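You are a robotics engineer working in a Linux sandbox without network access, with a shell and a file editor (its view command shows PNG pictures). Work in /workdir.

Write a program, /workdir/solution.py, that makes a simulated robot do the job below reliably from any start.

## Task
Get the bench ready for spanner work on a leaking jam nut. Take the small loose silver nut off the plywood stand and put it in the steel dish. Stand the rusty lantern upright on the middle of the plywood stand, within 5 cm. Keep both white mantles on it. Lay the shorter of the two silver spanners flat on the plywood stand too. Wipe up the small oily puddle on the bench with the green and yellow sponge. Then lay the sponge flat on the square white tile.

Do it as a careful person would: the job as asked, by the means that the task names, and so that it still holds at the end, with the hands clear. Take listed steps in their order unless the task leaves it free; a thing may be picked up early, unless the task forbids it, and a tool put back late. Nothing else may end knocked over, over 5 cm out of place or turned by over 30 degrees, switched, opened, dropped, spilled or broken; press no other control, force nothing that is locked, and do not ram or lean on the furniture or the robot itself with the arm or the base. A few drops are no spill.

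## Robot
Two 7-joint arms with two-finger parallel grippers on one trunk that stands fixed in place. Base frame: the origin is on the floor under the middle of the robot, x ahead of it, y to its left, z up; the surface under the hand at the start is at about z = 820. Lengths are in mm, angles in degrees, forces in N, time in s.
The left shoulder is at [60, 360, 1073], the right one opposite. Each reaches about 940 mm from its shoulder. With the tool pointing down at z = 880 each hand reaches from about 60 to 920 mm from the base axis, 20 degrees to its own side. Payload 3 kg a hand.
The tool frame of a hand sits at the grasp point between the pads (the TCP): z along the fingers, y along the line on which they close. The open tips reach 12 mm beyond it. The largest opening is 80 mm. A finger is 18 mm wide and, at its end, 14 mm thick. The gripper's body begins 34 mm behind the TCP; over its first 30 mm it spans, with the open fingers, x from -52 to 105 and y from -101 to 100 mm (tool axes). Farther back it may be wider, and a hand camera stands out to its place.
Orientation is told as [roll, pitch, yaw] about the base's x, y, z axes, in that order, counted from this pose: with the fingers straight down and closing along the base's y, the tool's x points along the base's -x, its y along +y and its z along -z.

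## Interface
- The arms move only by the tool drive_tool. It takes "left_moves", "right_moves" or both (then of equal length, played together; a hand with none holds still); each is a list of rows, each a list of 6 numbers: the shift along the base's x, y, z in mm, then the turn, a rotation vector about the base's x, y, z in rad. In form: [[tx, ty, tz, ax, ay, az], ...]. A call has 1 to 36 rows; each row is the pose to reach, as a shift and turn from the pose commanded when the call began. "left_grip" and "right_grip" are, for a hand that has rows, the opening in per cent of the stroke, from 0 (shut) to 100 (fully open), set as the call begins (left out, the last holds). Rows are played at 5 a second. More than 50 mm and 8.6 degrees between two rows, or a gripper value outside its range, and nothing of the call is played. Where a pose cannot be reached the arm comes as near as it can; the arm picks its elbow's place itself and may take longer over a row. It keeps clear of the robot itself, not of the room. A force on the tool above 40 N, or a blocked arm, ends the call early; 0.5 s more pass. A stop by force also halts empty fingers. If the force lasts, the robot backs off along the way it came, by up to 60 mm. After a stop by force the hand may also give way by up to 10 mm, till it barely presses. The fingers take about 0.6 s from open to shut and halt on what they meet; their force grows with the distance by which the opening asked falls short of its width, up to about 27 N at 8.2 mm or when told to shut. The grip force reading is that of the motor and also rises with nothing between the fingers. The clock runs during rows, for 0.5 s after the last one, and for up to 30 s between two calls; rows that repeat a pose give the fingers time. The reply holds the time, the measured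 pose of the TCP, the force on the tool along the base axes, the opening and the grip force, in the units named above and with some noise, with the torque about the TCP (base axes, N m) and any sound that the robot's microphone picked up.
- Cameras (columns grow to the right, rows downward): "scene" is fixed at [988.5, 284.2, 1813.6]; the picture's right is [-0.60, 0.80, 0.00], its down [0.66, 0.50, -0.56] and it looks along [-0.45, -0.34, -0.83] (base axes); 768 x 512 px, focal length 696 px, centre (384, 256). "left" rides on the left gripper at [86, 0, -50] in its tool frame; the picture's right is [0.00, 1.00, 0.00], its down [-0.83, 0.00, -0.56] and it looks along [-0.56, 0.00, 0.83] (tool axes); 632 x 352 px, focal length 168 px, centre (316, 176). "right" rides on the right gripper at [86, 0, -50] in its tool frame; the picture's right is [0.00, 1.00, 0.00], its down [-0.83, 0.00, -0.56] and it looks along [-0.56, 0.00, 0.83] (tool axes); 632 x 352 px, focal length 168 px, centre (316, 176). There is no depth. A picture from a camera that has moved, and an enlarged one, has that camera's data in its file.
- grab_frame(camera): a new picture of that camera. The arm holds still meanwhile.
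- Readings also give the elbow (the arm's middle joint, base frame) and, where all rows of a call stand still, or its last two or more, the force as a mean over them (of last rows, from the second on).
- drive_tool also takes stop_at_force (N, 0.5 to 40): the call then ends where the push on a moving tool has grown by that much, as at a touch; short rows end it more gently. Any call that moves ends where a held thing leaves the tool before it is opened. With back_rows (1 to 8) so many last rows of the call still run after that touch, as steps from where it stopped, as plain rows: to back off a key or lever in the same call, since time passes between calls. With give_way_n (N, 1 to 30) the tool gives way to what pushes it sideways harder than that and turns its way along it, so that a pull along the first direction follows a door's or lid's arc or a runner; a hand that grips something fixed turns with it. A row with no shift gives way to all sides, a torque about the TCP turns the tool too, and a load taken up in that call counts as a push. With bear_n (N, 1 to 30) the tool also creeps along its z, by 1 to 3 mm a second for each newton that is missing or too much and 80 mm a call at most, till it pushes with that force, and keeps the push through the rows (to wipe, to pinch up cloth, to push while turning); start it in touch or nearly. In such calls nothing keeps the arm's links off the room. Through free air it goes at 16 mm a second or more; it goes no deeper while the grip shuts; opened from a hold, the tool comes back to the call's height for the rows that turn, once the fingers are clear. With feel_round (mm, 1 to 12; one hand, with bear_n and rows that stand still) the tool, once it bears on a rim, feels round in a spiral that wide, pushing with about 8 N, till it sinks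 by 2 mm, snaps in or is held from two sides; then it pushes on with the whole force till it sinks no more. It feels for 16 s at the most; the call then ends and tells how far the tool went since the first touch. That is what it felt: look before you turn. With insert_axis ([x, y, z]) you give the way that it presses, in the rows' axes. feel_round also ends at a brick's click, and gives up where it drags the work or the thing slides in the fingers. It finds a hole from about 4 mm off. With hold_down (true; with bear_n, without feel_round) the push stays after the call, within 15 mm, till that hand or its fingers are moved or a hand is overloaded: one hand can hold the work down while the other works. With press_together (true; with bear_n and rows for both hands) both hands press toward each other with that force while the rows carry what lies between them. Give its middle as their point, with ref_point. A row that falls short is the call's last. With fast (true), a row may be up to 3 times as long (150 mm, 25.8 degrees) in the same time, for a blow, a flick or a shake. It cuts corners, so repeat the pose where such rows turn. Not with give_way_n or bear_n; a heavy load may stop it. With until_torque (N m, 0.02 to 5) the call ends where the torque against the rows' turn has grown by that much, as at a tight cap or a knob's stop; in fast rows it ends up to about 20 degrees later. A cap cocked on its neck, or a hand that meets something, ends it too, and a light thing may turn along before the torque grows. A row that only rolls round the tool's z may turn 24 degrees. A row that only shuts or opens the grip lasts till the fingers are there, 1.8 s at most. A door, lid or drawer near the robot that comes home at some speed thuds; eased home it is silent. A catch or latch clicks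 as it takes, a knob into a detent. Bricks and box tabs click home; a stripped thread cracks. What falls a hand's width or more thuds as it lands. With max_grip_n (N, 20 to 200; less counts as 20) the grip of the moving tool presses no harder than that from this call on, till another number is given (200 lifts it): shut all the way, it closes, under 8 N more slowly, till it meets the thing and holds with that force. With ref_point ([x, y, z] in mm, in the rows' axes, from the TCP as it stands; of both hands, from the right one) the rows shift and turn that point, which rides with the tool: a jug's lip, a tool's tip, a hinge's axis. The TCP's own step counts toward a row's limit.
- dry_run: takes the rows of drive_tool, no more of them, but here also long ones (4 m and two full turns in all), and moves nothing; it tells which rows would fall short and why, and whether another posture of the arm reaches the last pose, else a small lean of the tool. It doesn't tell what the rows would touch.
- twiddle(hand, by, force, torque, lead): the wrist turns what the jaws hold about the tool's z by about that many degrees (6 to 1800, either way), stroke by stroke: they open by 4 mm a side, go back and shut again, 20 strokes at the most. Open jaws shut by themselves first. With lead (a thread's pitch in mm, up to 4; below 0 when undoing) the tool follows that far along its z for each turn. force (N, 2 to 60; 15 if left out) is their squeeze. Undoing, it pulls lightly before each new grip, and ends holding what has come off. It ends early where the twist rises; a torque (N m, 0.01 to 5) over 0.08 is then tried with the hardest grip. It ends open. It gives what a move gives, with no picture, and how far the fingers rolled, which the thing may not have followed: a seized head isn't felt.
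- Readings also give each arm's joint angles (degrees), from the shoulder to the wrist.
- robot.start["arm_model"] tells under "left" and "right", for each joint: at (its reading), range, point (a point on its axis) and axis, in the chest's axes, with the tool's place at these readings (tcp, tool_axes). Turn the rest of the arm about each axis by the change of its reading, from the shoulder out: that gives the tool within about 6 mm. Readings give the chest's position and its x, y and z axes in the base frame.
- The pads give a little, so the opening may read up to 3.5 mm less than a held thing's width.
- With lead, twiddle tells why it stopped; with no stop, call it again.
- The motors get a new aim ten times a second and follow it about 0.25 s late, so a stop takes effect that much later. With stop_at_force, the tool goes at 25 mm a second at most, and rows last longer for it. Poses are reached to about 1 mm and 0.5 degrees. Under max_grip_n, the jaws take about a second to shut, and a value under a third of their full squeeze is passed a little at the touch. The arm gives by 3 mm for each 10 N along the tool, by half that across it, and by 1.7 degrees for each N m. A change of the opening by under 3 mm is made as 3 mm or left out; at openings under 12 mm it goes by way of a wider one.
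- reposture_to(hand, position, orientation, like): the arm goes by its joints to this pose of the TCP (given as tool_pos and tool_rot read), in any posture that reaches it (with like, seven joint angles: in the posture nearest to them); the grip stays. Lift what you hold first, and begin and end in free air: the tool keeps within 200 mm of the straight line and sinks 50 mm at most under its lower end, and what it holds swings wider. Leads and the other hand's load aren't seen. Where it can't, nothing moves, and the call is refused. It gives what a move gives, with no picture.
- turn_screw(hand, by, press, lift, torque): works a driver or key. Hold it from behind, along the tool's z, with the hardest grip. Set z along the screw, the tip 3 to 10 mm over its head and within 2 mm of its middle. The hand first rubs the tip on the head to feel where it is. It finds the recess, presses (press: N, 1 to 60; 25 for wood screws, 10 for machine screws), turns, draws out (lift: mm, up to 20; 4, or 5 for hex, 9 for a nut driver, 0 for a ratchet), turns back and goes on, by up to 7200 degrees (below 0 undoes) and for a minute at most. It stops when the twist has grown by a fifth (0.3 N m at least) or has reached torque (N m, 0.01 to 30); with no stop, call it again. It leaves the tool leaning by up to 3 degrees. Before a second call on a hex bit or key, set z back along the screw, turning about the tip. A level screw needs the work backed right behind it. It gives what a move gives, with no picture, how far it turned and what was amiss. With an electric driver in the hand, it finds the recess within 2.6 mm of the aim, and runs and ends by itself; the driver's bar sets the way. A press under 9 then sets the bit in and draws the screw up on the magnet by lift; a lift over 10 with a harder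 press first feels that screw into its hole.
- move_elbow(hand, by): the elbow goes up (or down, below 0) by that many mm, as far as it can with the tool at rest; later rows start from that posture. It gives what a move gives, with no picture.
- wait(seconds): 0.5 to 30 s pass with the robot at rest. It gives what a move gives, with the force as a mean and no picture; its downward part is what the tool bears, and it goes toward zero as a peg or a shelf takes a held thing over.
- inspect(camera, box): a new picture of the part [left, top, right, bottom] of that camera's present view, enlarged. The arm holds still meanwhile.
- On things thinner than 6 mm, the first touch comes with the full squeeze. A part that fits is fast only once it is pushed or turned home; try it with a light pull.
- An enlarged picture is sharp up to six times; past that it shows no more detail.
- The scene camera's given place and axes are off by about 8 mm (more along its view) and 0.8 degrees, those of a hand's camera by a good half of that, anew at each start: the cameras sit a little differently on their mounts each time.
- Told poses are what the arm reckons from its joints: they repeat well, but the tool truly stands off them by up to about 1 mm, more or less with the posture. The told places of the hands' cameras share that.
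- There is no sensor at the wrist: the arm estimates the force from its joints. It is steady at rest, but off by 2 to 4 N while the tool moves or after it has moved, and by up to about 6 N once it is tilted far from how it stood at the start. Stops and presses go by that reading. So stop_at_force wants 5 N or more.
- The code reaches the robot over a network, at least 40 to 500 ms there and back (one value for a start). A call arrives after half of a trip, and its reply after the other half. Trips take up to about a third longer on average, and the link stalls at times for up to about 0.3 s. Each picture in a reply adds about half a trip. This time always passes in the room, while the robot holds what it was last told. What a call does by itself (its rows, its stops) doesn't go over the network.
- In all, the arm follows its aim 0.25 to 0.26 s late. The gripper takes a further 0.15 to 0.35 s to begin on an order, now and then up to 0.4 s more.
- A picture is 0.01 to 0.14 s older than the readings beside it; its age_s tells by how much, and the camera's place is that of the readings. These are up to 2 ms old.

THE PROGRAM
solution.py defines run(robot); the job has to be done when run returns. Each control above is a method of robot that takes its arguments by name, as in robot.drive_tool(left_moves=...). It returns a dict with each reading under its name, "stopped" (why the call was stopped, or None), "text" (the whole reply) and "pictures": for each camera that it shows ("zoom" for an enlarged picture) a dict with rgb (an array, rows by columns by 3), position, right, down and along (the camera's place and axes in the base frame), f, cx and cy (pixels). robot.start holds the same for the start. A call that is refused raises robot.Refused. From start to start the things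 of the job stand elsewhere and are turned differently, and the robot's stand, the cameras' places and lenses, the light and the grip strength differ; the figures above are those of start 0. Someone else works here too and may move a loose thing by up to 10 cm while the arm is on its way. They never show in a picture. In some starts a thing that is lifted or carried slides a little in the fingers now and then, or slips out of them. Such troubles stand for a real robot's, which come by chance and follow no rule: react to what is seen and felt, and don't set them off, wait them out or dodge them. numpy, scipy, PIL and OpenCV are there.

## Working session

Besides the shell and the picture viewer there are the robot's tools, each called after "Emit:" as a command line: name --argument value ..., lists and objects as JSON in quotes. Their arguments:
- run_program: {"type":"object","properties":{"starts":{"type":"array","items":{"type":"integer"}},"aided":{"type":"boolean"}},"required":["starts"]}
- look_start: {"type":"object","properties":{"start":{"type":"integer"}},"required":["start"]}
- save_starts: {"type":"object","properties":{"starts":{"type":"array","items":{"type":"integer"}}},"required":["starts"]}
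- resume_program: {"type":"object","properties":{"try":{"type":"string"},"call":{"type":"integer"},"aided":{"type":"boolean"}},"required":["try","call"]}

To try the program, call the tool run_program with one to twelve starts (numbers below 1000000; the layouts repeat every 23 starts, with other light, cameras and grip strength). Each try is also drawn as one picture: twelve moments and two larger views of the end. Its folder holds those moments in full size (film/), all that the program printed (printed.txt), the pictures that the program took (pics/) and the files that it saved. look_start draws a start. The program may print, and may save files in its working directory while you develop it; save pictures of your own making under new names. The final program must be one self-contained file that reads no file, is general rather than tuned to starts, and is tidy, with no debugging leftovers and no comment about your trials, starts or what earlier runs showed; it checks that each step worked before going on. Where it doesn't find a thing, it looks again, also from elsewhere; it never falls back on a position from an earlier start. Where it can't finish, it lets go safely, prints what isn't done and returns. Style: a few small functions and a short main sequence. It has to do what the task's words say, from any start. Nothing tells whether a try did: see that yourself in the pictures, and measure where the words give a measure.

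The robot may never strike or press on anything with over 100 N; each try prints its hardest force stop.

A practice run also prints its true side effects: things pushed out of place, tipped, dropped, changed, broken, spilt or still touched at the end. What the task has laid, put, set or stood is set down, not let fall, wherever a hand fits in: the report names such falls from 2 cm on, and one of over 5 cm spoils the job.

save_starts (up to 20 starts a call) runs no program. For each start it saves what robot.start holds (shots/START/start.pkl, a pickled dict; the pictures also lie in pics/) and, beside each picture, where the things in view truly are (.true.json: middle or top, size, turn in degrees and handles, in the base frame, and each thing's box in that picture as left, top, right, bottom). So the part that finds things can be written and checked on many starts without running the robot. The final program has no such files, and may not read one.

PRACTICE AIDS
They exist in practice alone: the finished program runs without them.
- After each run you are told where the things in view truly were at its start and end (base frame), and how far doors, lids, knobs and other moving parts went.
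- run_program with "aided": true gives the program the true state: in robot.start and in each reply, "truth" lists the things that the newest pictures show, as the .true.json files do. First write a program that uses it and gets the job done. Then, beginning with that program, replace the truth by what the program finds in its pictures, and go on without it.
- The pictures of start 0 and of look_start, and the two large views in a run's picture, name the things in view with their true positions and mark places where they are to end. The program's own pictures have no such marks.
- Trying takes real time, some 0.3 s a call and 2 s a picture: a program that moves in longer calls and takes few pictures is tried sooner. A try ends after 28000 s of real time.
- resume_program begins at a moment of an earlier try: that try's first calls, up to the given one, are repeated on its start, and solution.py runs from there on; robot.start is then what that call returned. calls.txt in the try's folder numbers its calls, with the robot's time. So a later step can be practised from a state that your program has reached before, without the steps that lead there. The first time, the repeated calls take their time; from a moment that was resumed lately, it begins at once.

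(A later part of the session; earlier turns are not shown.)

View /workdir/view/sc0.png

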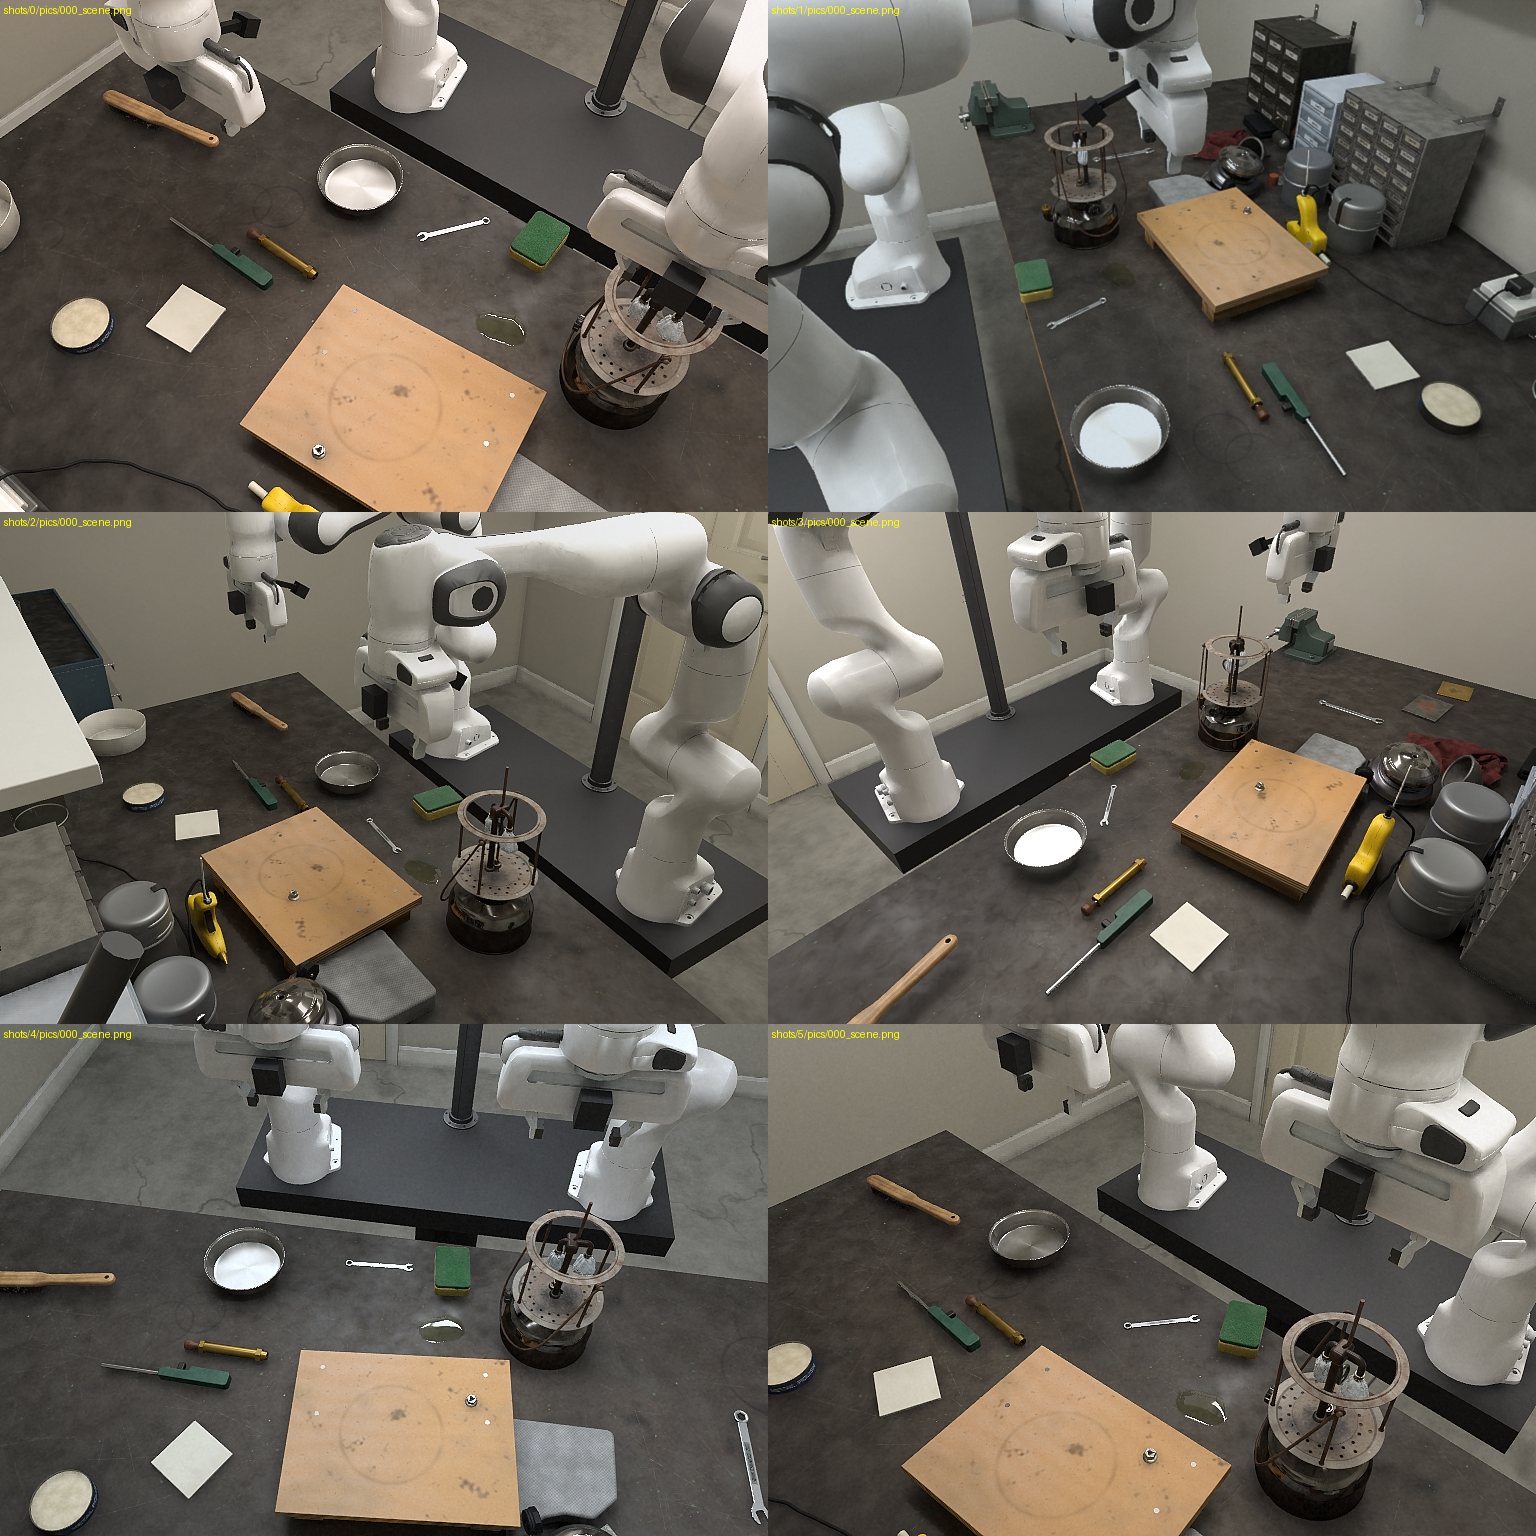

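View /workdir/view/sc1.png

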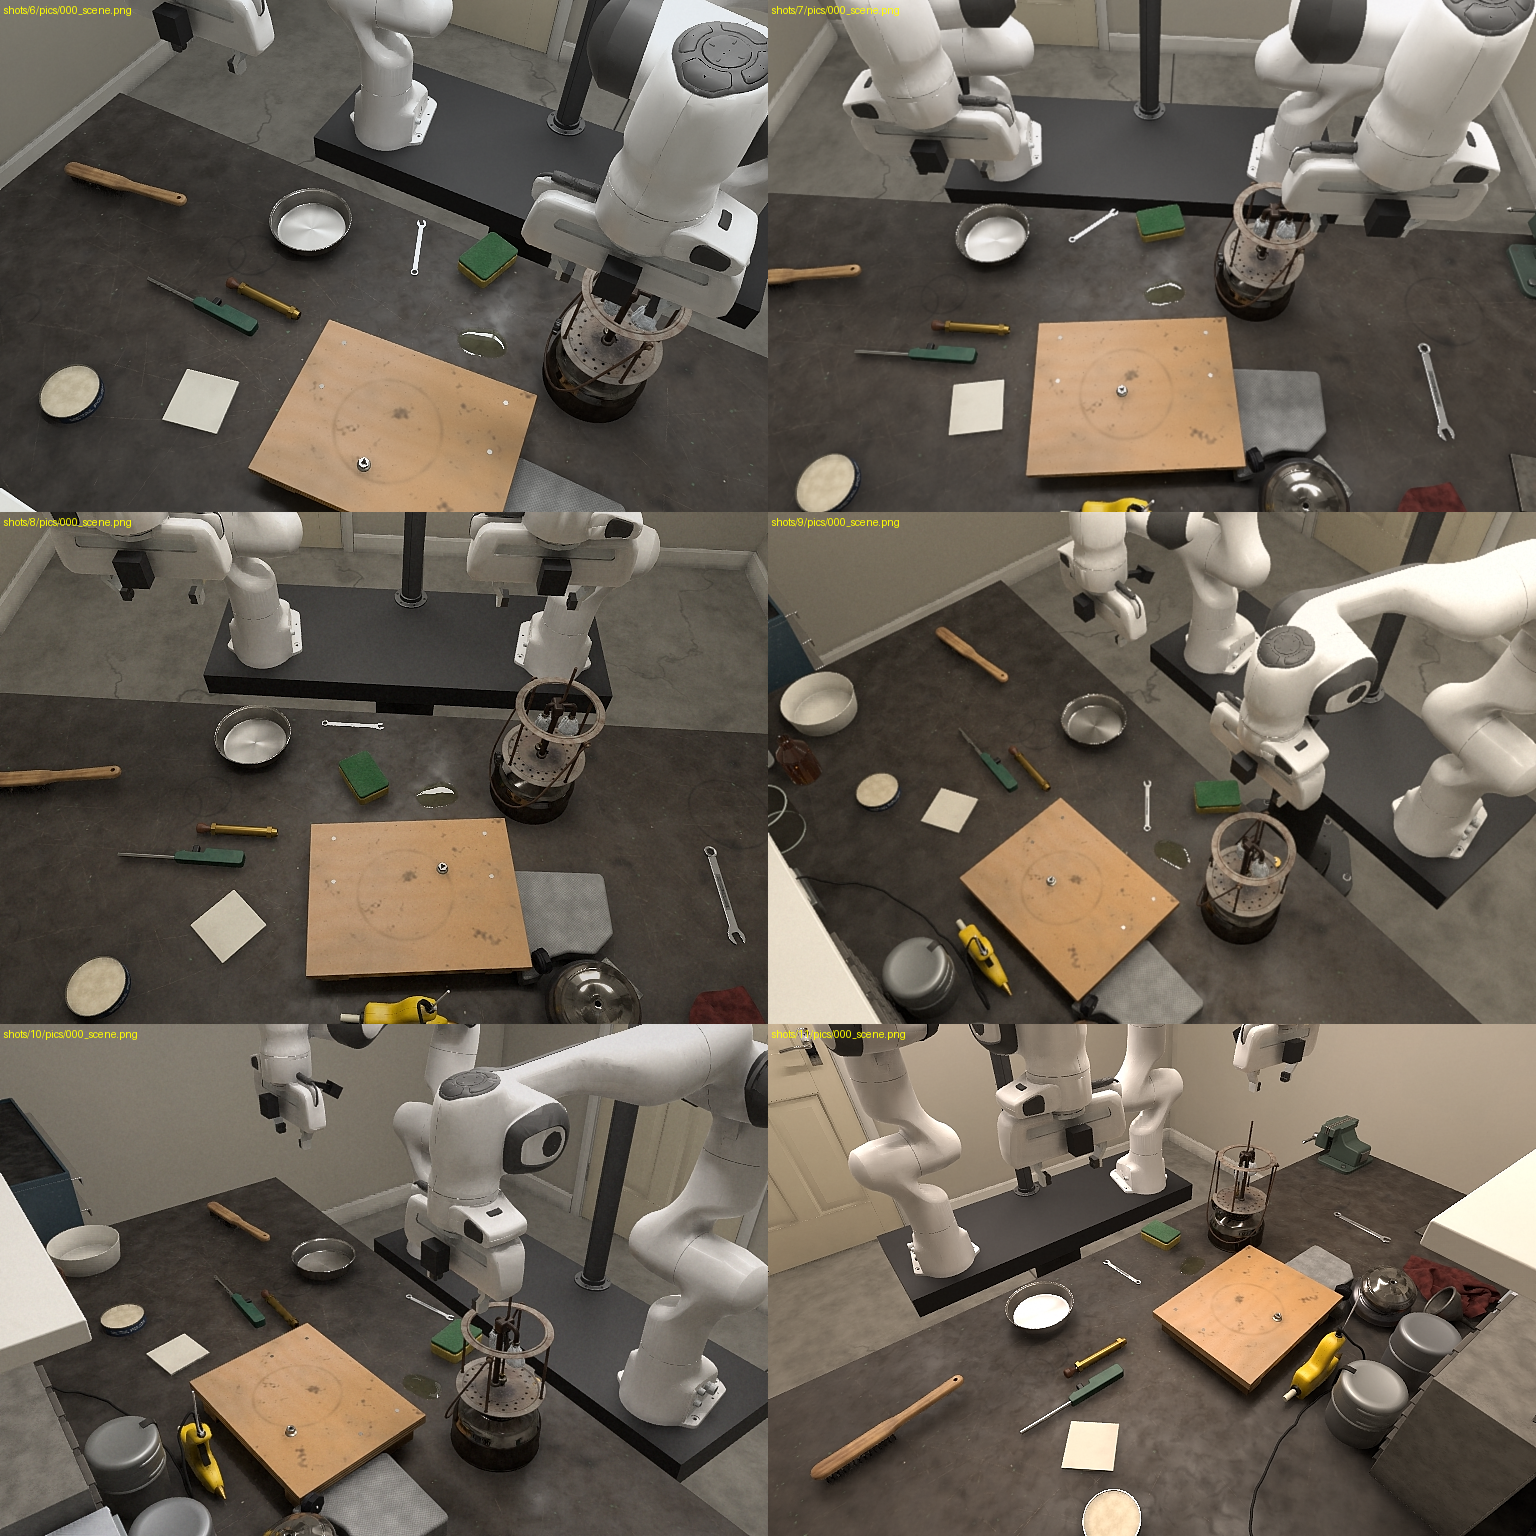

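```bash
cd /workdir; cat > tab.py <<'E'
import json,pickle,numpy as np
def truth(s):
    T={}
    for c in ['scene','left','right']:
        for t in json.load(open(f'shots/{s}/pics/000_{c}.true.json'))['things']:
            T.setdefault(t['name'],t)
    return T
if __name__=='__main__':
  names=set()
  for s in range(40):
    T=truth(s); names|=set(T)
    st=pickle.load(open(f'shots/{s}/start.pkl','rb'))
    f=lambda n:(lambda t:'%s %s'%([int(x) for x in t.get('centre',t.get('top'))],int(t.get('yaw',0))) if t else None)(T.get(n))
    print(s,'nut',f('hood nut'),'dish',f('steel parts dish'),'lan',f('pressure lantern'),'stand',f('plywood work stand'),'sp',f('five-sixteenths spanner'),'spo',f('sponge'),'tile',f('glue drip tile'))
  print(names)
  for s in range(0,40):
    st=pickle.load(open(f'shots/{s}/start.pkl','rb'))
    p=st['pictures']
    print(s,st['left_tool_pos'],st['left_tool_rot'],st['right_tool_pos'],st['right_tool_rot'],st['chest position'],p['scene']['position'],p['scene']['f'],p['left']['f'],p['right']['f'])
E
python3 tab.py
```

```text
0 nut [811, 37, 890] 96 dish [389, -226, 841] -173 lan [440, 300, 987] -90 stand [700, 81, 885] -84 sp [359, -45, 822] -36 spo [303, 89, 836] 0 tile [761, -286, 823] -174
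1 nut [786, 157, 890] -30 dish [353, -271, 841] -109 lan [440, 300, 987] -90 stand [700, 81, 885] -84 sp [361, 32, 822] -162 spo [298, 142, 836] 0 tile [833, -281, 823] -92
2 nut [747, 121, 890] -119 dish [443, -231, 841] 72 lan [440, 300, 987] -90 stand [700, 81, 885] -84 sp [479, -14, 822] 88 spo [324, -36, 836] 0 tile [801, -250, 823] 163
3 nut [710, 41, 890] 155 dish [471, -313, 841] -162 lan [490, 250, 987] -90 stand [750, 31, 885] -84 sp [464, -144, 822] -55 spo [363, -28, 836] 0 tile [785, -284, 823] 86
4 nut [686, 81, 890] 18 dish [450, -360, 841] 146 lan [490, 200, 987] -90 stand [750, -19, 885] -84 sp [398, -112, 822] 94 spo [400, 27, 836] 0 tile [823, -338, 823] 150
5 nut [667, 151, 890] -53 dish [465, -349, 841] -141 lan [490, 300, 987] -90 stand [750, 81, 885] -84 sp [435, -39, 822] 142 spo [363, 77, 836] 0 tile [806, -236, 823] -24
6 nut [817, 13, 890] 12 dish [458, -303, 841] 39 lan [490, 250, 987] -90 stand [750, 31, 885] -84 sp [394, -112, 822] -160 spo [369, 14, 836] 0 tile [831, -271, 823] -76
7 nut [705, 10, 890] 58 dish [375, -292, 841] -122 lan [440, 250, 987] -90 stand [700, 31, 885] -84 sp [315, -91, 822] 135 spo [309, 54, 836] 0 tile [728, -246, 823] 10
8 nut [709, 77, 890] 142 dish [428, -299, 841] -158 lan [490, 250, 987] -90 stand [750, 31, 885] -84 sp [360, -106, 822] 90 spo [501, -72, 836] 0 tile [806, -273, 823] 49
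9 nut [815, -4, 890] 14 dish [494, -296, 841] 149 lan [540, 250, 987] -90 stand [800, 31, 885] -84 sp [536, -52, 822] -130 spo [411, 35, 836] 0 tile [873, -315, 823] -149
10 nut [758, 140, 890] 83 dish [412, -335, 841] 151 lan [440, 300, 987] -90 stand [700, 81, 885] -84 sp [306, -67, 822] 103 spo [344, 70, 836] 0 tile [815, -236, 823] -169
11 nut [866, 94, 890] 28 dish [498, -274, 841] -73 lan [540, 300, 987] -90 stand [800, 81, 885] -84 sp [482, -40, 822] -171 spo [434, 126, 836] 0 tile [838, -356, 823] 139
12 nut [840, -78, 890] 26 dish [470, -378, 841] 77 lan [540, 200, 987] -90 stand [800, -19, 885] -84 sp [515, -95, 822] -15 spo [432, 59, 836] 0 tile [839, -345, 823] -75
13 nut [799, 141, 890] 172 dish [501, -278, 841] 131 lan [490, 250, 987] -90 stand [750, 31, 885] -84 sp [351, -171, 822] 98 spo [463, -71, 836] 0 tile [822, -254, 823] 99
14 nut [632, 86, 890] -72 dish [388, -319, 841] 74 lan [490, 300, 987] -90 stand [750, 81, 885] -84 sp [428, -9, 822] 111 spo [364, 136, 836] 0 tile [860, -218, 823] -177
15 nut [750, -50, 890] 24 dish [465, -274, 841] 136 lan [490, 250, 987] -90 stand [750, 31, 885] -84 sp [478, -47, 822] 39 spo [397, 74, 836] 0 tile [779, -258, 823] 84
16 nut [820, 165, 890] -46 dish [535, -362, 841] -2 lan [540, 300, 987] -90 stand [800, 81, 885] -84 sp [444, -31, 822] 64 spo [443, 130, 836] 0 tile [882, -267, 823] -110
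17 nut [814, 42, 890] 27 dish [454, -491, 841] 7 lan [440, 200, 987] -90 stand [700, -19, 885] -84 sp [371, -167, 822] 3 spo [323, -43, 836] 0 tile [718, -389, 823] 98
18 nut [657, 55, 890] 78 dish [344, -324, 841] -5 lan [440, 250, 987] -90 stand [700, 31, 885] -84 sp [447, -230, 822] 90 spo [328, 59, 836] 0 tile [739, -386, 823] 136
19 nut [770, 218, 890] -90 dish [401, -295, 841] -74 lan [490, 300, 987] -90 stand [750, 81, 885] -84 sp [379, -40, 822] -10 spo [535, -6, 836] 0 tile [818, -209, 823] 45
20 nut [765, 133, 890] 91 dish [447, -267, 841] 168 lan [490, 250, 987] -90 stand [750, 31, 885] -84 sp [467, -129, 822] 4 spo [422, -40, 836] 0 tile [850, -238, 823] 104
21 nut [712, 110, 890] -111 dish [373, -398, 841] 103 lan [440, 250, 987] -90 stand [700, 31, 885] -84 sp [301, -206, 822] -85 spo [384, -86, 836] 0 tile [762, -243, 823] 144
22 nut [787, 53, 890] -164 dish [435, -440, 841] 109 lan [440, 200, 987] -90 stand [700, -19, 885] -84 sp [448, -107, 822] -180 spo [311, -24, 836] 0 tile [745, -307, 823] -99
23 nut [811, 37, 890] 96 dish [389, -226, 841] -173 lan [440, 300, 987] -90 stand [700, 81, 885] -84 sp [359, -45, 822] -36 spo [303, 89, 836] 0 tile [761, -286, 823] -174
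24 nut [786, 157, 890] -30 dish [353, -271, 841] -109 lan [440, 300, 987] -90 stand [700, 81, 885] -84 sp [361, 32, 822] -162 spo [298, 142, 836] 0 tile [833, -281, 823] -92
25 nut [747, 121, 890] -119 dish [443, -231, 841] 72 lan [440, 300, 987] -90 stand [700, 81, 885] -84 sp [479, -15, 822] 88 spo [324, -36, 836] 0 tile [801, -250, 823] 163
26 nut [710, 41, 890] 155 dish [471, -313, 841] -162 lan [490, 250, 987] -90 stand [750, 31, 885] -84 sp [464, -144, 822] -55 spo [363, -28, 836] 0 tile [785, -284, 823] 86
27 nut [686, 81, 890] 18 dish [450, -360, 841] 146 lan [490, 200, 987] -90 stand [750, -19, 885] -84 sp [398, -112, 822] 94 spo [400, 27, 836] 0 tile [823, -338, 823] 150
28 nut [667, 151, 890] -53 dish [465, -349, 841] -141 lan [490, 300, 987] -90 stand [750, 81, 885] -84 sp [435, -39, 822] 142 spo [363, 77, 836] 0 tile [806, -236, 823] -24
29 nut [817, 13, 890] 12 dish [458, -303, 841] 39 lan [490, 250, 987] -90 stand [750, 31, 885] -84 sp [394, -113, 822] -160 spo [369, 14, 836] 0 tile [831, -271, 823] -76
30 nut [705, 10, 890] 58 dish [375, -292, 841] -122 lan [440, 250, 987] -90 stand [700, 31, 885] -84 sp [315, -91, 822] 135 spo [309, 54, 836] 0 tile [728, -246, 823] 10
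31 nut [709, 77, 890] 142 dish [428, -299, 841] -158 lan [490, 250, 987] -90 stand [750, 31, 885] -84 sp [360, -107, 822] 90 spo [501, -72, 836] 0 tile [806, -273, 823] 49
32 nut [815, -4, 890] 14 dish [494, -296, 841] 149 lan [540, 250, 987] -90 stand [800, 31, 885] -84 sp [536, -52, 822] -130 spo [411, 35, 836] 0 tile [873, -315, 823] -149
33 nut [758, 140, 890] 83 dish [412, -335, 841] 151 lan [440, 300, 987] -90 stand [700, 81, 885] -84 sp [306, -67, 822] 103 spo [344, 70, 836] 0 tile [815, -236, 823] -169
34 nut [866, 94, 890] 28 dish [498, -274, 841] -73 lan [540, 300, 987] -90 stand [800, 81, 885] -84 sp [482, -40, 822] -171 spo [434, 126, 836] 0 tile [838, -356, 823] 139
35 nut [840, -78, 890] 26 dish [470, -378, 841] 77 lan [540, 200, 987] -90 stand [800, -19, 885] -84 sp [515, -95, 822] -15 spo [432, 59, 836] 0 tile [839, -345, 823] -75
36 nut [799, 141, 890] 172 dish [501, -278, 841] 131 lan [490, 250, 987] -90 stand [750, 31, 885] -84 sp [351, -171, 822] 98 spo [463, -71, 836] 0 tile [822, -254, 823] 99
37 nut [632, 86, 890] -72 dish [388, -319, 841] 74 lan [490, 300, 987] -90 stand [750, 81, 885] -84 sp [428, -9, 822] 111 spo [364, 136, 836] 0 tile [860, -218, 823] -177
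38 nut [750, -50, 890] 24 dish [465, -274, 841] 136 lan [490, 250, 987] -90 stand [750, 31, 885] -84 sp [478, -47, 822] 39 spo [397, 74, 836] 0 tile [779, -258, 823] 84
39 nut [820, 165, 890] -46 dish [535, -362, 841] -2 lan [540, 300, 987] -90 stand [800, 81, 885] -84 sp [444, -31, 822] 64 spo [443, 130, 836] 0 tile [882, -267, 823] -110
{'stove knob', 'lantern bail', 'hard foam pad', 'pump plunger', 'fuel valve wheel', 'generator jam nut', 'pressure lantern', 'steel parts dish', 'right mantle holder', 'brass hand pump', 'plywood work stand', 'lighter trigger', 'filler cap', 'looped generator tube', 'left mantle holder', 'lantern hood', 'hood nut', 'lantern mantle', 'long gas lighter', 'cable tie tail', 'five-sixteenths spanner', 'sponge', 'glue drip tile'}
0 [534.1, 297.8, 1198.5] [0.0, 0.0, 0.1] [626.8, -277.0, 1182.4] [0.0, 0.0, 0.0] [0.1, -0.0, 1073.3] [ 988.5  284.2 1813.6] 695.9 168.1 168.1
1 [532.3, 258.2, 1218.2] [0.0, 0.0, 0.0] [468.9, -126.6, 1235.9] [0.0, 0.0, -0.1] [-0.0, 0.0, 1073.2] [ 212.8 -792.7 1595.5] 586.5 168.1 168.1
2 [618.9, 248.3, 1236.9] [0.0, 0.0, 0.0] [611.3, -272.0, 1218.0] [0.0, 0.0, 0.0] [-0.1, -0.1, 1073.0] [1095.5  974.5 1739. ] 703.4 168.1 168.1
3 [632.1, 221.7, 1216.5] [0.0, 0.0, -0.1] [517.6, -217.4, 1227.9] [0.0, 0.0, 0.0] [-0.1, 0.0, 1073.0] [1031.  -651.5 1482.1] 474.5 168.1 168.1
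4 [513.6, 150.8, 1281.5] [0.0, 0.0, 0.0] [476.3, -220.0, 1255.7] [0.1, 0.1, -0.1] [0.1, 0.2, 1073.0] [1135.5   25.9 1787.2] 621.2 168.1 168.1
5 [546.6, 288.7, 1272.9] [0.0, 0.0, 0.0] [539.0, -147.7, 1247.3] [0.0, 0.0, 0.0] [-0.0, -0.1, 1072.9] [1015.7  473.2 1641.7] 657.3 168.1 168.1
6 [641.1, 209.0, 1227.1] [0.0, 0.0, -0.1] [571.1, -349.3, 1273.7] [0.0, -0.1, 0.0] [0.0, 0.2, 1073.0] [1088.4  189.2 1780.4] 662.8 168.1 168.1
7 [614.3, 296.6, 1253.9] [0.0, 0.0, 0.0] [512.8, -231.2, 1202.7] [0.0, 0.1, 0.0] [-0.2, 0.1, 1072.9] [1010.7   65.5 1751.9] 529.1 168.1 168.1
8 [496.1, 168.6, 1272.7] [0.0, 0.0, 0.0] [534.7, -324.9, 1284.5] [0.0, 0.0, 0.0] [0.1, 0.1, 1073.3] [1.1408e+03 3.0000e-01 1.7785e+03] 584.1 168.1 168.1
9 [532.1, 216.5, 1216.2] [0.0, 0.0, -0.1] [512.0, -199.2, 1227.8] [0.0, 0.0, 0.0] [-0.0, -0.1, 1073.1] [1069.   584.3 2102.6] 703.4 168.1 168.1
10 [564.8, 305.7, 1192.5] [0.1, -0.1, 0.0] [526.9, -218.1, 1227.8] [0.0, 0.0, 0.0] [0.0, 0.1, 1073.1] [1092.2  882.2 1733.1] 703.4 168.1 168.1
11 [617.2, 256.0, 1273.3] [0.0, -0.1, 0.0] [620.9, -218.1, 1231.0] [0.0, 0.0, 0.0] [-0.1, 0.1, 1073.0] [1240.9 -528.8 1592.2] 458.7 168.1 168.1
12 [573.6, 202.3, 1241.9] [0.0, 0.0, 0.0] [523.9, -364.8, 1245.9] [0.0, 0.0, 0.0] [0.1, 0.1, 1073.1] [  27.5 -722.1 1491.5] 578.6 168.1 168.1
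13 [464.3, 141.7, 1239.4] [0.0, 0.0, 0.0] [645.6, -254.1, 1207.1] [0.0, 0.0, 0.0] [-0.1, -0.1, 1073.0] [1050.9  581.3 1504.9] 670.6 168.1 168.1
14 [480.0, 220.3, 1198.1] [0.0, 0.0, 0.0] [562.5, -263.0, 1253.8] [-0.1, 0.0, 0.1] [0.0, -0.0, 1073.1] [1036.9  236.2 1791.5] 649.1 168.1 168.1
15 [472.1, 203.2, 1263.5] [0.0, 0.0, -0.1] [531.6, -218.2, 1198.4] [0.0, 0.0, 0.0] [0.0, -0.1, 1073.0] [1094.9  509.  1502.4] 701.5 168.1 168.1
16 [484.4, 245.7, 1290.2] [0.0, 0.0, 0.0] [614.0, -245.6, 1226.3] [0.0, 0.1, 0.0] [0.1, 0.2, 1072.9] [1115.3  142.  1833.5] 619.8 168.1 168.1
17 [546.0, 166.2, 1194.2] [0.0, 0.0, 0.0] [544.4, -281.8, 1290.5] [0.0, 0.0, 0.0] [-0.1, -0.1, 1073.0] [1145.7 -902.5 1820.8] 635.1 168.1 168.1
18 [605.7, 225.6, 1210.6] [0.0, 0.0, 0.0] [594.6, -272.2, 1273.1] [0.0, 0.0, -0.1] [0.1, 0.1, 1073.0] [1142.8 -534.5 1608.9] 455.2 168.1 168.1
19 [484.9, 201.0, 1239.7] [0.1, 0.0, -0.1] [543.2, -235.4, 1187.3] [0.0, 0.0, 0.0] [0.1, -0.0, 1073.2] [ 886.8 -563.3 1690.7] 457.4 168.1 168.1
20 [509.5, 203.2, 1240.5] [0.0, 0.0, 0.0] [565.5, -241.7, 1223.5] [0.0, 0.0, 0.0] [0.1, -0.1, 1073.1] [ 212.6 -772.6 1487.7] 605.8 168.1 168.1
21 [581.3, 245.7, 1210.5] [-0.1, 0.0, 0.0] [485.0, -272.8, 1214.0] [0.0, 0.0, 0.1] [-0.1, 0.1, 1073.0] [1110.1 -357.3 1612.3] 453.4 168.1 168.1
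22 [518.0, 195.8, 1275.3] [0.0, 0.1, 0.0] [539.1, -329.6, 1214.4] [0.0, 0.0, 0.0] [0.1, -0.2, 1072.9] [1013.1  211.4 1680. ] 631.4 168.1 168.1
23 [559.6, 315.7, 1282.5] [0.0, 0.0, 0.0] [524.9, -200.9, 1205.1] [0.0, 0.0, 0.0] [0.0, 0.1, 1073.1] [1021.7  389.8 1778.2] 703.4 168.1 168.1
24 [518.6, 225.1, 1251.0] [0.0, 0.0, 0.0] [638.0, -254.2, 1261.5] [0.0, 0.0, 0.0] [0.1, 0.1, 1073.1] [ 993.8  427.7 1795.9] 657.6 168.1 168.1
25 [523.2, 237.8, 1203.1] [0.0, 0.0, -0.1] [621.6, -176.0, 1203.2] [0.0, 0.0, -0.1] [-0.0, -0.2, 1073.2] [ 964.8  385.8 1807.6] 677.9 168.1 168.1
26 [650.0, 253.0, 1238.6] [0.0, 0.0, 0.0] [447.4, -269.4, 1262.4] [0.0, 0.0, 0.0] [-0.0, -0.1, 1073.2] [1186.  -415.1 1549.9] 474.1 168.1 168.1
27 [589.7, 226.2, 1194.1] [0.0, 0.1, 0.0] [492.0, -279.4, 1238.8] [0.0, 0.1, 0.0] [-0.1, -0.1, 1073.3] [1082.1  145.5 1768.6] 703.0 168.1 168.1
28 [528.5, 211.4, 1277.0] [0.0, 0.0, 0.0] [514.0, -146.2, 1251.3] [0.0, 0.0, 0.0] [-0.2, -0.0, 1073.1] [ 967.4  552.1 1611.3] 658.5 168.1 168.1
29 [609.4, 276.2, 1280.0] [0.0, 0.0, -0.1] [473.5, -205.9, 1238.7] [0.0, 0.0, 0.0] [0.0, -0.1, 1073.0] [ 978.9  488.3 1705.5] 670.9 168.1 168.1
30 [522.5, 185.6, 1213.3] [0.0, 0.0, 0.0] [496.2, -288.4, 1274.1] [0.0, 0.1, 0.0] [0.1, -0.1, 1073.0] [ 924.   411.9 1695.8] 657.5 168.1 168.1
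31 [584.9, 233.3, 1204.9] [0.0, 0.0, 0.0] [495.4, -268.1, 1257.6] [0.0, 0.0, 0.0] [0.0, -0.1, 1073.1] [  61.8 -759.9 1507. ] 612.1 168.1 168.1
32 [551.4, 212.3, 1207.9] [0.0, 0.0, 0.0] [633.8, -257.0, 1275.7] [-0.1, 0.0, -0.1] [0.0, 0.2, 1073.0] [1071.   499.9 1713.9] 689.0 168.1 168.1
33 [505.3, 181.4, 1220.3] [0.0, 0.1, 0.0] [555.4, -205.0, 1255.6] [0.0, 0.0, 0.0] [0.1, 0.1, 1073.0] [ 996.1  731.3 1970.5] 703.4 168.1 168.1
34 [600.8, 279.8, 1202.7] [0.0, 0.0, 0.0] [534.8, -190.8, 1228.2] [0.0, 0.0, 0.0] [-0.1, 0.0, 1072.9] [1068.9  526.9 1696.5] 673.5 168.1 168.1
35 [561.8, 222.1, 1182.8] [0.0, 0.0, -0.1] [584.9, -266.5, 1194.0] [0.0, 0.0, 0.0] [-0.1, -0.0, 1073.1] [1110.2 -710.2 1472.9] 475.5 168.1 168.1
36 [625.7, 246.1, 1277.2] [0.0, 0.0, 0.0] [475.7, -211.4, 1191.4] [0.0, 0.0, 0.0] [0.2, -0.1, 1072.9] [1119.5   37.1 1774.9] 570.9 168.1 168.1
37 [577.4, 266.8, 1271.0] [0.0, 0.0, 0.0] [656.3, -191.1, 1222.1] [0.0, 0.0, 0.0] [0.2, 0.1, 1072.9] [1069.1  305.9 1753.3] 703.4 168.1 168.1
38 [602.9, 262.9, 1270.0] [0.0, 0.0, 0.0] [587.3, -312.5, 1221.9] [0.0, 0.0, 0.0] [0.2, 0.1, 1073.0] [1003.5  265.5 1762.6] 703.4 168.1 168.1
39 [594.5, 263.0, 1182.3] [0.0, 0.0, 0.0] [455.0, -168.3, 1287.2] [0.0, 0.1, 0.0] [-0.1, -0.1, 1073.1] [1018.5  688.2 1515.2] 630.0 168.1 168.1
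```

```bash
cd /workdir; python3 -c "
from tab import *
seen={}
for s in range(40):
    T=truth(s); o=np.array(T['plywood work stand']['top'])-[700,81,885]
    for n,t in T.items():
        if n in ('hood nut','steel parts dish','five-sixteenths spanner','sponge','glue drip tile'): continue
        c=np.array(t.get('centre',t.get('top')))-o
        seen.setdefault(n,[]).append((s,c,t))
for n,l in seen.items():
    C=np.array([x[1] for x in l]); print(n,len(l),C.min(0),C.max(0)); print('   ',l[0][0],{k:v for k,v in l[0][2].items() if k not in('name','box')})
for s in range(23):
    print(s,truth(s)['sponge']['corners'])
"
```

```text
pressure lantern 40 [440. 300. 987.] [440. 300. 987.]
    0 {'centre': [440.0, 300.0, 987.0], 'size': [151.0, 171.0, 334.0], 'yaw': -90.0, 'tilt': 0, 'foot_top_z': [820.0, 1154.0]}
plywood work stand 40 [700.  81. 885.] [700.  81. 885.]
    0 {'top': [700.0, 81.0, 885.0], 'size': [310.0, 230.0], 'yaw': -84.0}
right mantle holder 23 [ 451.  279. 1047.] [ 451.  279. 1047.]
    0 {'centre': [451.0, 279.0, 1047.0], 'moves': 'turns', 'axis': [0.0, 0.0, -1.0], 'pivot': [451.0, 279.0, 1044.0], 'now': 0.0, 'shut_open': [0.0, 8.0]}
left mantle holder 23 [ 451.  322. 1047.] [ 451.  322. 1047.]
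    0 {'centre': [451.0, 322.0, 1047.0], 'moves': 'turns', 'axis': [0.0, 0.0, -1.0], 'pivot': [451.0, 322.0, 1044.0], 'now': 0.0, 'shut_open': [0.0, 8.0]}
lantern mantle 40 [ 451.  281. 1023.] [ 451.  324. 1024.]
    0 {'centre': [451.0, 281.0, 1023.0], 'size': [26.0, 20.0, 37.0], 'yaw': -90.0, 'tilt': 180, 'foot_top_z': [1004.0, 1042.0]}
looped generator tube 37 [ 430.  296. 1004.] [ 430.  296. 1004.]
    0 {'centre': [430.0, 296.0, 1004.0], 'size': [11.0, 30.0, 100.0], 'yaw': -90.0, 'tilt': 0, 'foot_top_z': [954.0, 1054.0]}
lantern bail 40 [470. 258. 938.] [470. 258. 938.]
    0 {'centre': [470.0, 258.0, 938.0], 'handles': [[486.0, 231.0, 853.0]], 'moves': 'turns', 'axis': [-0.89, -0.46, 0.0], 'pivot': [450.0, 300.0, 1057.0], 'now': -0.0, 'shut_open': [0.0, 160.0]}
fuel valve wheel 40 [454. 224. 924.] [454. 224. 924.]
    0 {'centre': [454.0, 224.0, 924.0], 'handles': [[454.0, 221.0, 924.0]], 'moves': 'turns', 'axis': [0.05, -1.0, 0.0], 'pivot': [454.0, 226.0, 924.0], 'now': 0.0, 'shut_open': [0.0, 180.0]}
long gas lighter 7 [ 636. -333.  829.] [ 636. -333.  829.]
    0 {'centre': [636.0, -333.0, 829.0], 'size': [226.0, 27.0, 19.0], 'yaw': -90.0, 'tilt': 0, 'foot_top_z': [820.0, 839.0]}
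lighter trigger 6 [ 624. -309.  829.] [ 624. -309.  829.]
    0 {'centre': [624.0, -309.0, 829.0], 'moves': 'slides', 'axis': [0.0, 1.0, 0.0], 'now': -0.0, 'shut_open': [0.0, 9.0]}
generator jam nut 18 [442. 293. 958.] [442. 294. 958.]
    1 {'centre': [442.0, 294.0, 958.0], 'handles': [[442.0, 294.0, 958.0]], 'moves': 'turns', 'axis': [0.0, 0.0, 1.0], 'pivot': [442.0, 294.0, 955.0], 'now': 0.0, 'shut_open': [0.0, 1440.0]}
filler cap 29 [363. 297. 903.] [363. 297. 903.]
    1 {'centre': [363.0, 297.0, 903.0], 'size': [22.0, 22.0, 18.0], 'yaw': -90.0, 'tilt': 0, 'foot_top_z': [894.0, 912.0]}
hard foam pad 10 [730. 322. 840.] [730. 322. 840.]
    1 {'centre': [730.0, 322.0, 840.0], 'size': [165.0, 190.0, 40.0], 'yaw': -90.0, 'tilt': 0, 'foot_top_z': [820.0, 860.0]}
pump plunger 12 [ 580. -300.  830.] [ 580. -300.  830.]
    2 {'centre': [580.0, -300.0, 830.0], 'handles': [[580.0, -311.0, 830.0]], 'moves': 'slides', 'axis': [0.0, -1.0, 0.0], 'now': 0.0, 'shut_open': [0.0, 90.0]}
brass hand pump 19 [ 580. -230.  830.] [ 580. -230.  830.]
    2 {'centre': [580.0, -230.0, 830.0], 'size': [20.0, 24.0, 120.0], 'yaw': 90.0, 'tilt': 90, 'foot_top_z': [820.0, 840.0]}
stove knob 7 [800. 279. 878.] [800. 279. 878.]
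    3 {'centre': [850.0, 229.0, 878.0], 'size': [36.0, 36.0, 18.0], 'yaw': -69.0, 'tilt': 90, 'foot_top_z': [860.0, 896.0]}
cable tie tail 2 [895. 115. 989.] [895. 115. 989.]
    6 {'centre': [945.0, 65.0, 989.0], 'moves': 'turns', 'axis': [1.0, 0.0, 0.0], 'pivot': [943.0, 63.0, 943.0], 'now': -0.0, 'shut_open': [0.0, -80.0]}
lantern hood 1 [861. 350. 881.] [861. 350. 881.]
    18 {'centre': [861.0, 300.0, 881.0], 'size': [137.0, 137.0, 96.0], 'yaw': -49.0, 'tilt': 16, 'foot_top_z': [817.0, 946.0]}
0 [[348.0, 59.0, 837.0], [348.0, 119.0, 823.0], [258.0, 119.0, 849.0], [258.0, 59.0, 849.0]]
1 [[330.0, 185.0, 849.0], [271.0, 188.0, 823.0], [266.0, 99.0, 823.0], [325.0, 96.0, 823.0]]
2 [[370.0, -9.0, 823.0], [281.0, -4.0, 823.0], [278.0, -63.0, 823.0], [367.0, -68.0, 849.0]]
3 [[396.0, 15.0, 849.0], [336.0, 19.0, 823.0], [330.0, -71.0, 823.0], [390.0, -75.0, 837.0]]
4 [[448.0, 2.0, 849.0], [442.0, 61.0, 823.0], [352.0, 52.0, 823.0], [358.0, -7.0, 823.0]]
5 [[416.0, 70.0, 849.0], [390.0, 124.0, 823.0], [310.0, 84.0, 823.0], [336.0, 30.0, 837.0]]
6 [[421.0, 28.0, 823.0], [336.0, 56.0, 823.0], [317.0, 0.0, 823.0], [402.0, -28.0, 849.0]]
7 [[351.0, 20.0, 823.0], [324.0, 106.0, 823.0], [267.0, 88.0, 837.0], [294.0, 2.0, 849.0]]
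8 [[555.0, -73.0, 849.0], [522.0, -23.0, 823.0], [447.0, -71.0, 823.0], [480.0, -121.0, 823.0]]
9 [[465.0, 32.0, 823.0], [393.0, 86.0, 849.0], [357.0, 37.0, 849.0], [429.0, -16.0, 823.0]]
10 [[395.0, 52.0, 849.0], [380.0, 110.0, 823.0], [293.0, 88.0, 823.0], [308.0, 30.0, 837.0]]
11 [[484.0, 106.0, 823.0], [472.0, 164.0, 823.0], [384.0, 146.0, 849.0], [396.0, 87.0, 823.0]]
12 [[482.0, 78.0, 837.0], [395.0, 98.0, 849.0], [382.0, 40.0, 823.0], [469.0, 20.0, 823.0]]
13 [[496.0, -114.0, 823.0], [490.0, -24.0, 837.0], [430.0, -28.0, 823.0], [436.0, -118.0, 823.0]]
14 [[408.0, 167.0, 849.0], [352.0, 189.0, 823.0], [320.0, 105.0, 823.0], [376.0, 83.0, 823.0]]
15 [[450.0, 65.0, 837.0], [385.0, 126.0, 823.0], [344.0, 83.0, 837.0], [409.0, 21.0, 849.0]]
16 [[485.0, 96.0, 837.0], [459.0, 182.0, 849.0], [401.0, 164.0, 823.0], [427.0, 78.0, 823.0]]
17 [[376.0, -32.0, 823.0], [333.0, 10.0, 823.0], [270.0, -54.0, 837.0], [313.0, -96.0, 823.0]]
18 [[381.0, 69.0, 823.0], [298.0, 104.0, 823.0], [275.0, 49.0, 823.0], [358.0, 14.0, 837.0]]
19 [[585.0, 14.0, 823.0], [497.0, 32.0, 823.0], [485.0, -26.0, 823.0], [573.0, -45.0, 837.0]]
20 [[467.0, -10.0, 823.0], [411.0, 13.0, 837.0], [377.0, -70.0, 849.0], [433.0, -93.0, 837.0]]
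21 [[416.0, -42.0, 823.0], [356.0, -40.0, 823.0], [352.0, -129.0, 837.0], [412.0, -132.0, 823.0]]
22 [[362.0, -41.0, 837.0], [307.0, 30.0, 849.0], [260.0, -7.0, 837.0], [315.0, -78.0, 823.0]]
```

View /workdir/view/sc2.png

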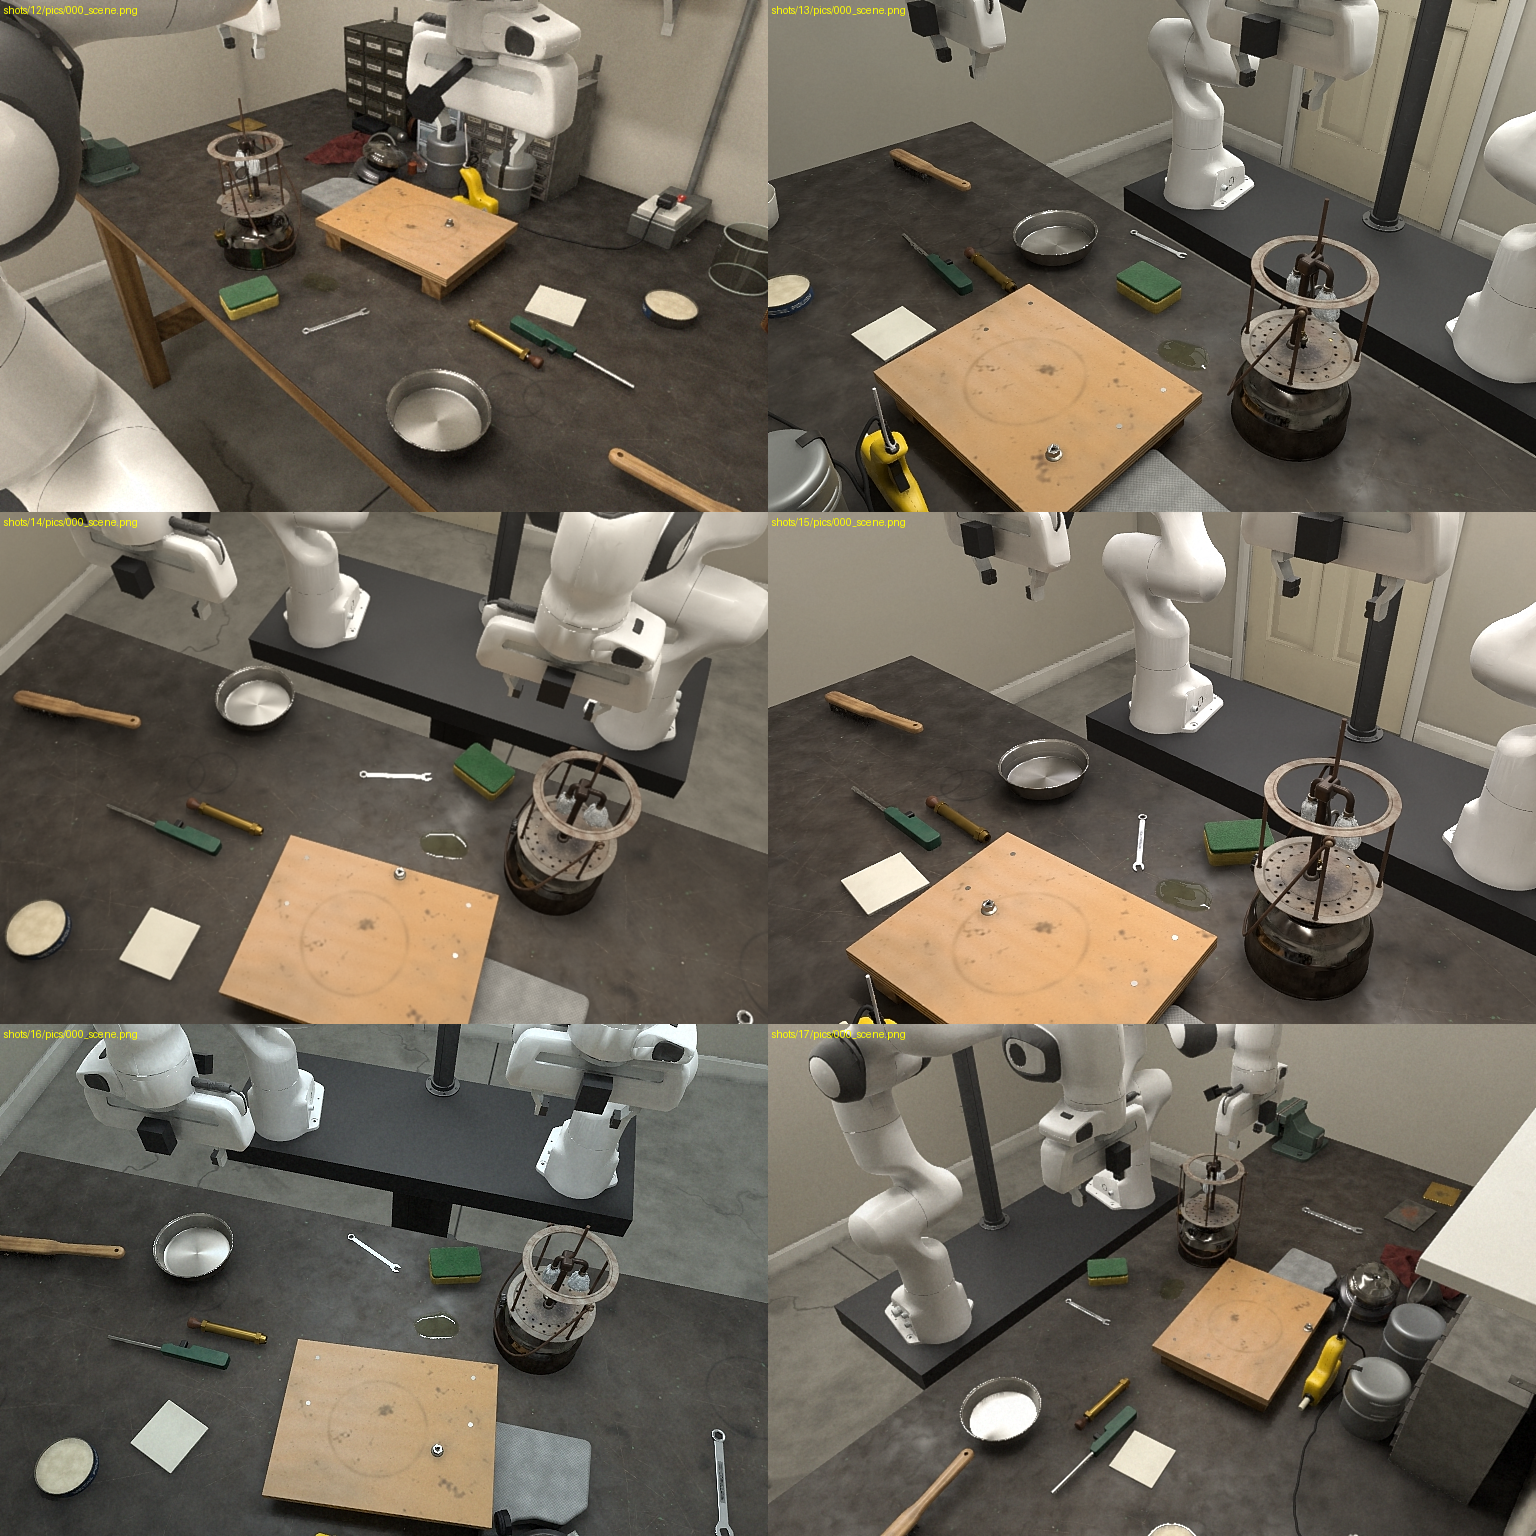

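```bash
cd /workdir; cat > base.py <<'E'
import numpy as np, cv2, time, pickle
from scipy.spatial.transform import Rotation as Rot
R0 = np.diag([-1.0, 1.0, -1.0])
def orient(yaw=0.0, lean=0.0):
    return Rot.from_euler('ZY', [yaw, -lean], degrees=True).as_matrix() @ R0
class Arm:
    def __init__(s, robot, side):
        s.robot, s.side = robot, side
        s.take(robot.start); s.pos, s.R = s.mpos.copy(), s.mR.copy()
    def take(s, r):
        s.last = r
        s.mpos = np.array(r[s.side+'_tool_pos'], float)
        s.mR = Rot.from_euler('xyz', r[s.side+'_tool_rot'], degrees=True).as_matrix() @ R0
        s.force = np.array(r[s.side+'_force']); s.opening = r[s.side+'_opening']
    def rows(s, pos, R, step=40., ang=7.):
        d = np.asarray(pos, float) - s.pos; rv = Rot.from_matrix(R @ s.R.T).as_rotvec()
        n = max(1, int(np.ceil(max(np.linalg.norm(d)/step, np.degrees(np.linalg.norm(rv))/ang))))
        return [list(map(float, np.r_[d, rv]*k/n)) for k in range(1, n+1)]
    def move(s, pos=None, R=None, grip=None, step=40., ang=7., hold=0, **kw):
        pos = s.pos if pos is None else np.asarray(pos, float); R = s.R if R is None else R
        while True:
            rows = s.rows(pos, R, step, ang)
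            done = len(rows)+hold <= 36
            rows = rows + [rows[-1]]*hold if done else rows[:30]
            a = {s.side+'_moves': rows, **kw}
            if grip is not None: a[s.side+'_grip'] = grip
            r = s.robot.drive_tool(**a); s.take(r)
            if r['stopped']:
                print('stopped', r['stopped']); s.pos, s.R = s.mpos.copy(), s.mR.copy(); return r
            s.pos = s.pos + rows[-1][:3]; s.R = Rot.from_rotvec(rows[-1][3:]).as_matrix() @ s.R
            if done: break
        e = np.linalg.norm(s.mpos-s.pos)
        if e > 3: print('short by', e, r['text'][-400:])
        return r
def project(c, P):
    d = np.asarray(P, float) - c['position']; z = d @ c['along']
    return np.stack([c['cx'] + c['f']*(d @ c['right'])/z, c['cy'] + c['f']*(d @ c['down'])/z], -1)
def zoom(robot, cam, c, P, half):
    u, v = project(c, P); H, W = c['rgb'].shape[:2]
    box = [int(max(0,u-half)), int(max(0,v-half)), int(min(W,u+half)), int(min(H,v+half))]
    return robot.inspect(camera=cam, box=box)['pictures']['zoom']
E
cat base.py > solution.py; cat >> solution.py <<'E'
def run(robot):
    L, Rr = Arm(robot,'left'), Arm(robot,'right')
    lan = np.array([500.,250,0])
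    t=time.time()
    r = L.move([400,250,1330], orient(0,0))
    print(r['text']); print({k:v['rgb'].shape for k,v in r['pictures'].items()}, r.keys(), time.time()-t)
    sc = robot.grab_frame(camera='scene')['pictures']['scene']
    z = zoom(robot,'scene',sc,[500,250,990],160); print({k:(v if k!='rgb' else v.shape) for k,v in z.items()})
    z = zoom(robot,'scene',sc,[500,250,1090],70); print({k:(v if k!='rgb' else v.shape) for k,v in z.items()})
    for p,R in [([400,250,1230],orient(0,30)),([380,250,1150],orient(0,40)),([450,100,1130],orient(60,30)),([500,60,1020],orient(0,0))]:
        print(robot.dry_run(left_moves=[list(map(float,np.r_[np.array(p)-L.pos,Rot.from_matrix(R@L.R.T).as_rotvec()]))])['text'][-500:])
    r = L.move([400,250,1230], orient(0,30))
    c = robot.grab_frame(camera='left')['pictures']['left']
    z = zoom(robot,'left',c,[500,250,1030],90); print({k:(v if k!='rgb' else v.shape) for k,v in z.items()})
    z = robot.inspect(camera='left',box=[0,0,632,352])['pictures']['zoom']; print({k:(v if k!='rgb' else v.shape) for k,v in z.items()})
    z = robot.inspect(camera='left',box=[200,50,300,150])['pictures']['zoom']; print({k:(v if k!='rgb' else v.shape) for k,v in z.items()})
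    z = robot.inspect(camera='left',box=[200,50,420,150])['pictures']['zoom']; print({k:(v if k!='rgb' else v.shape) for k,v in z.items()})
    r = Rr.move([440,-50,1080], orient(75,35))
    c = robot.grab_frame(camera='right')['pictures']['right']
    z = zoom(robot,'right',c,[500,250,990],100)
    print(r['text'])
E
```

```text
(no output)
```

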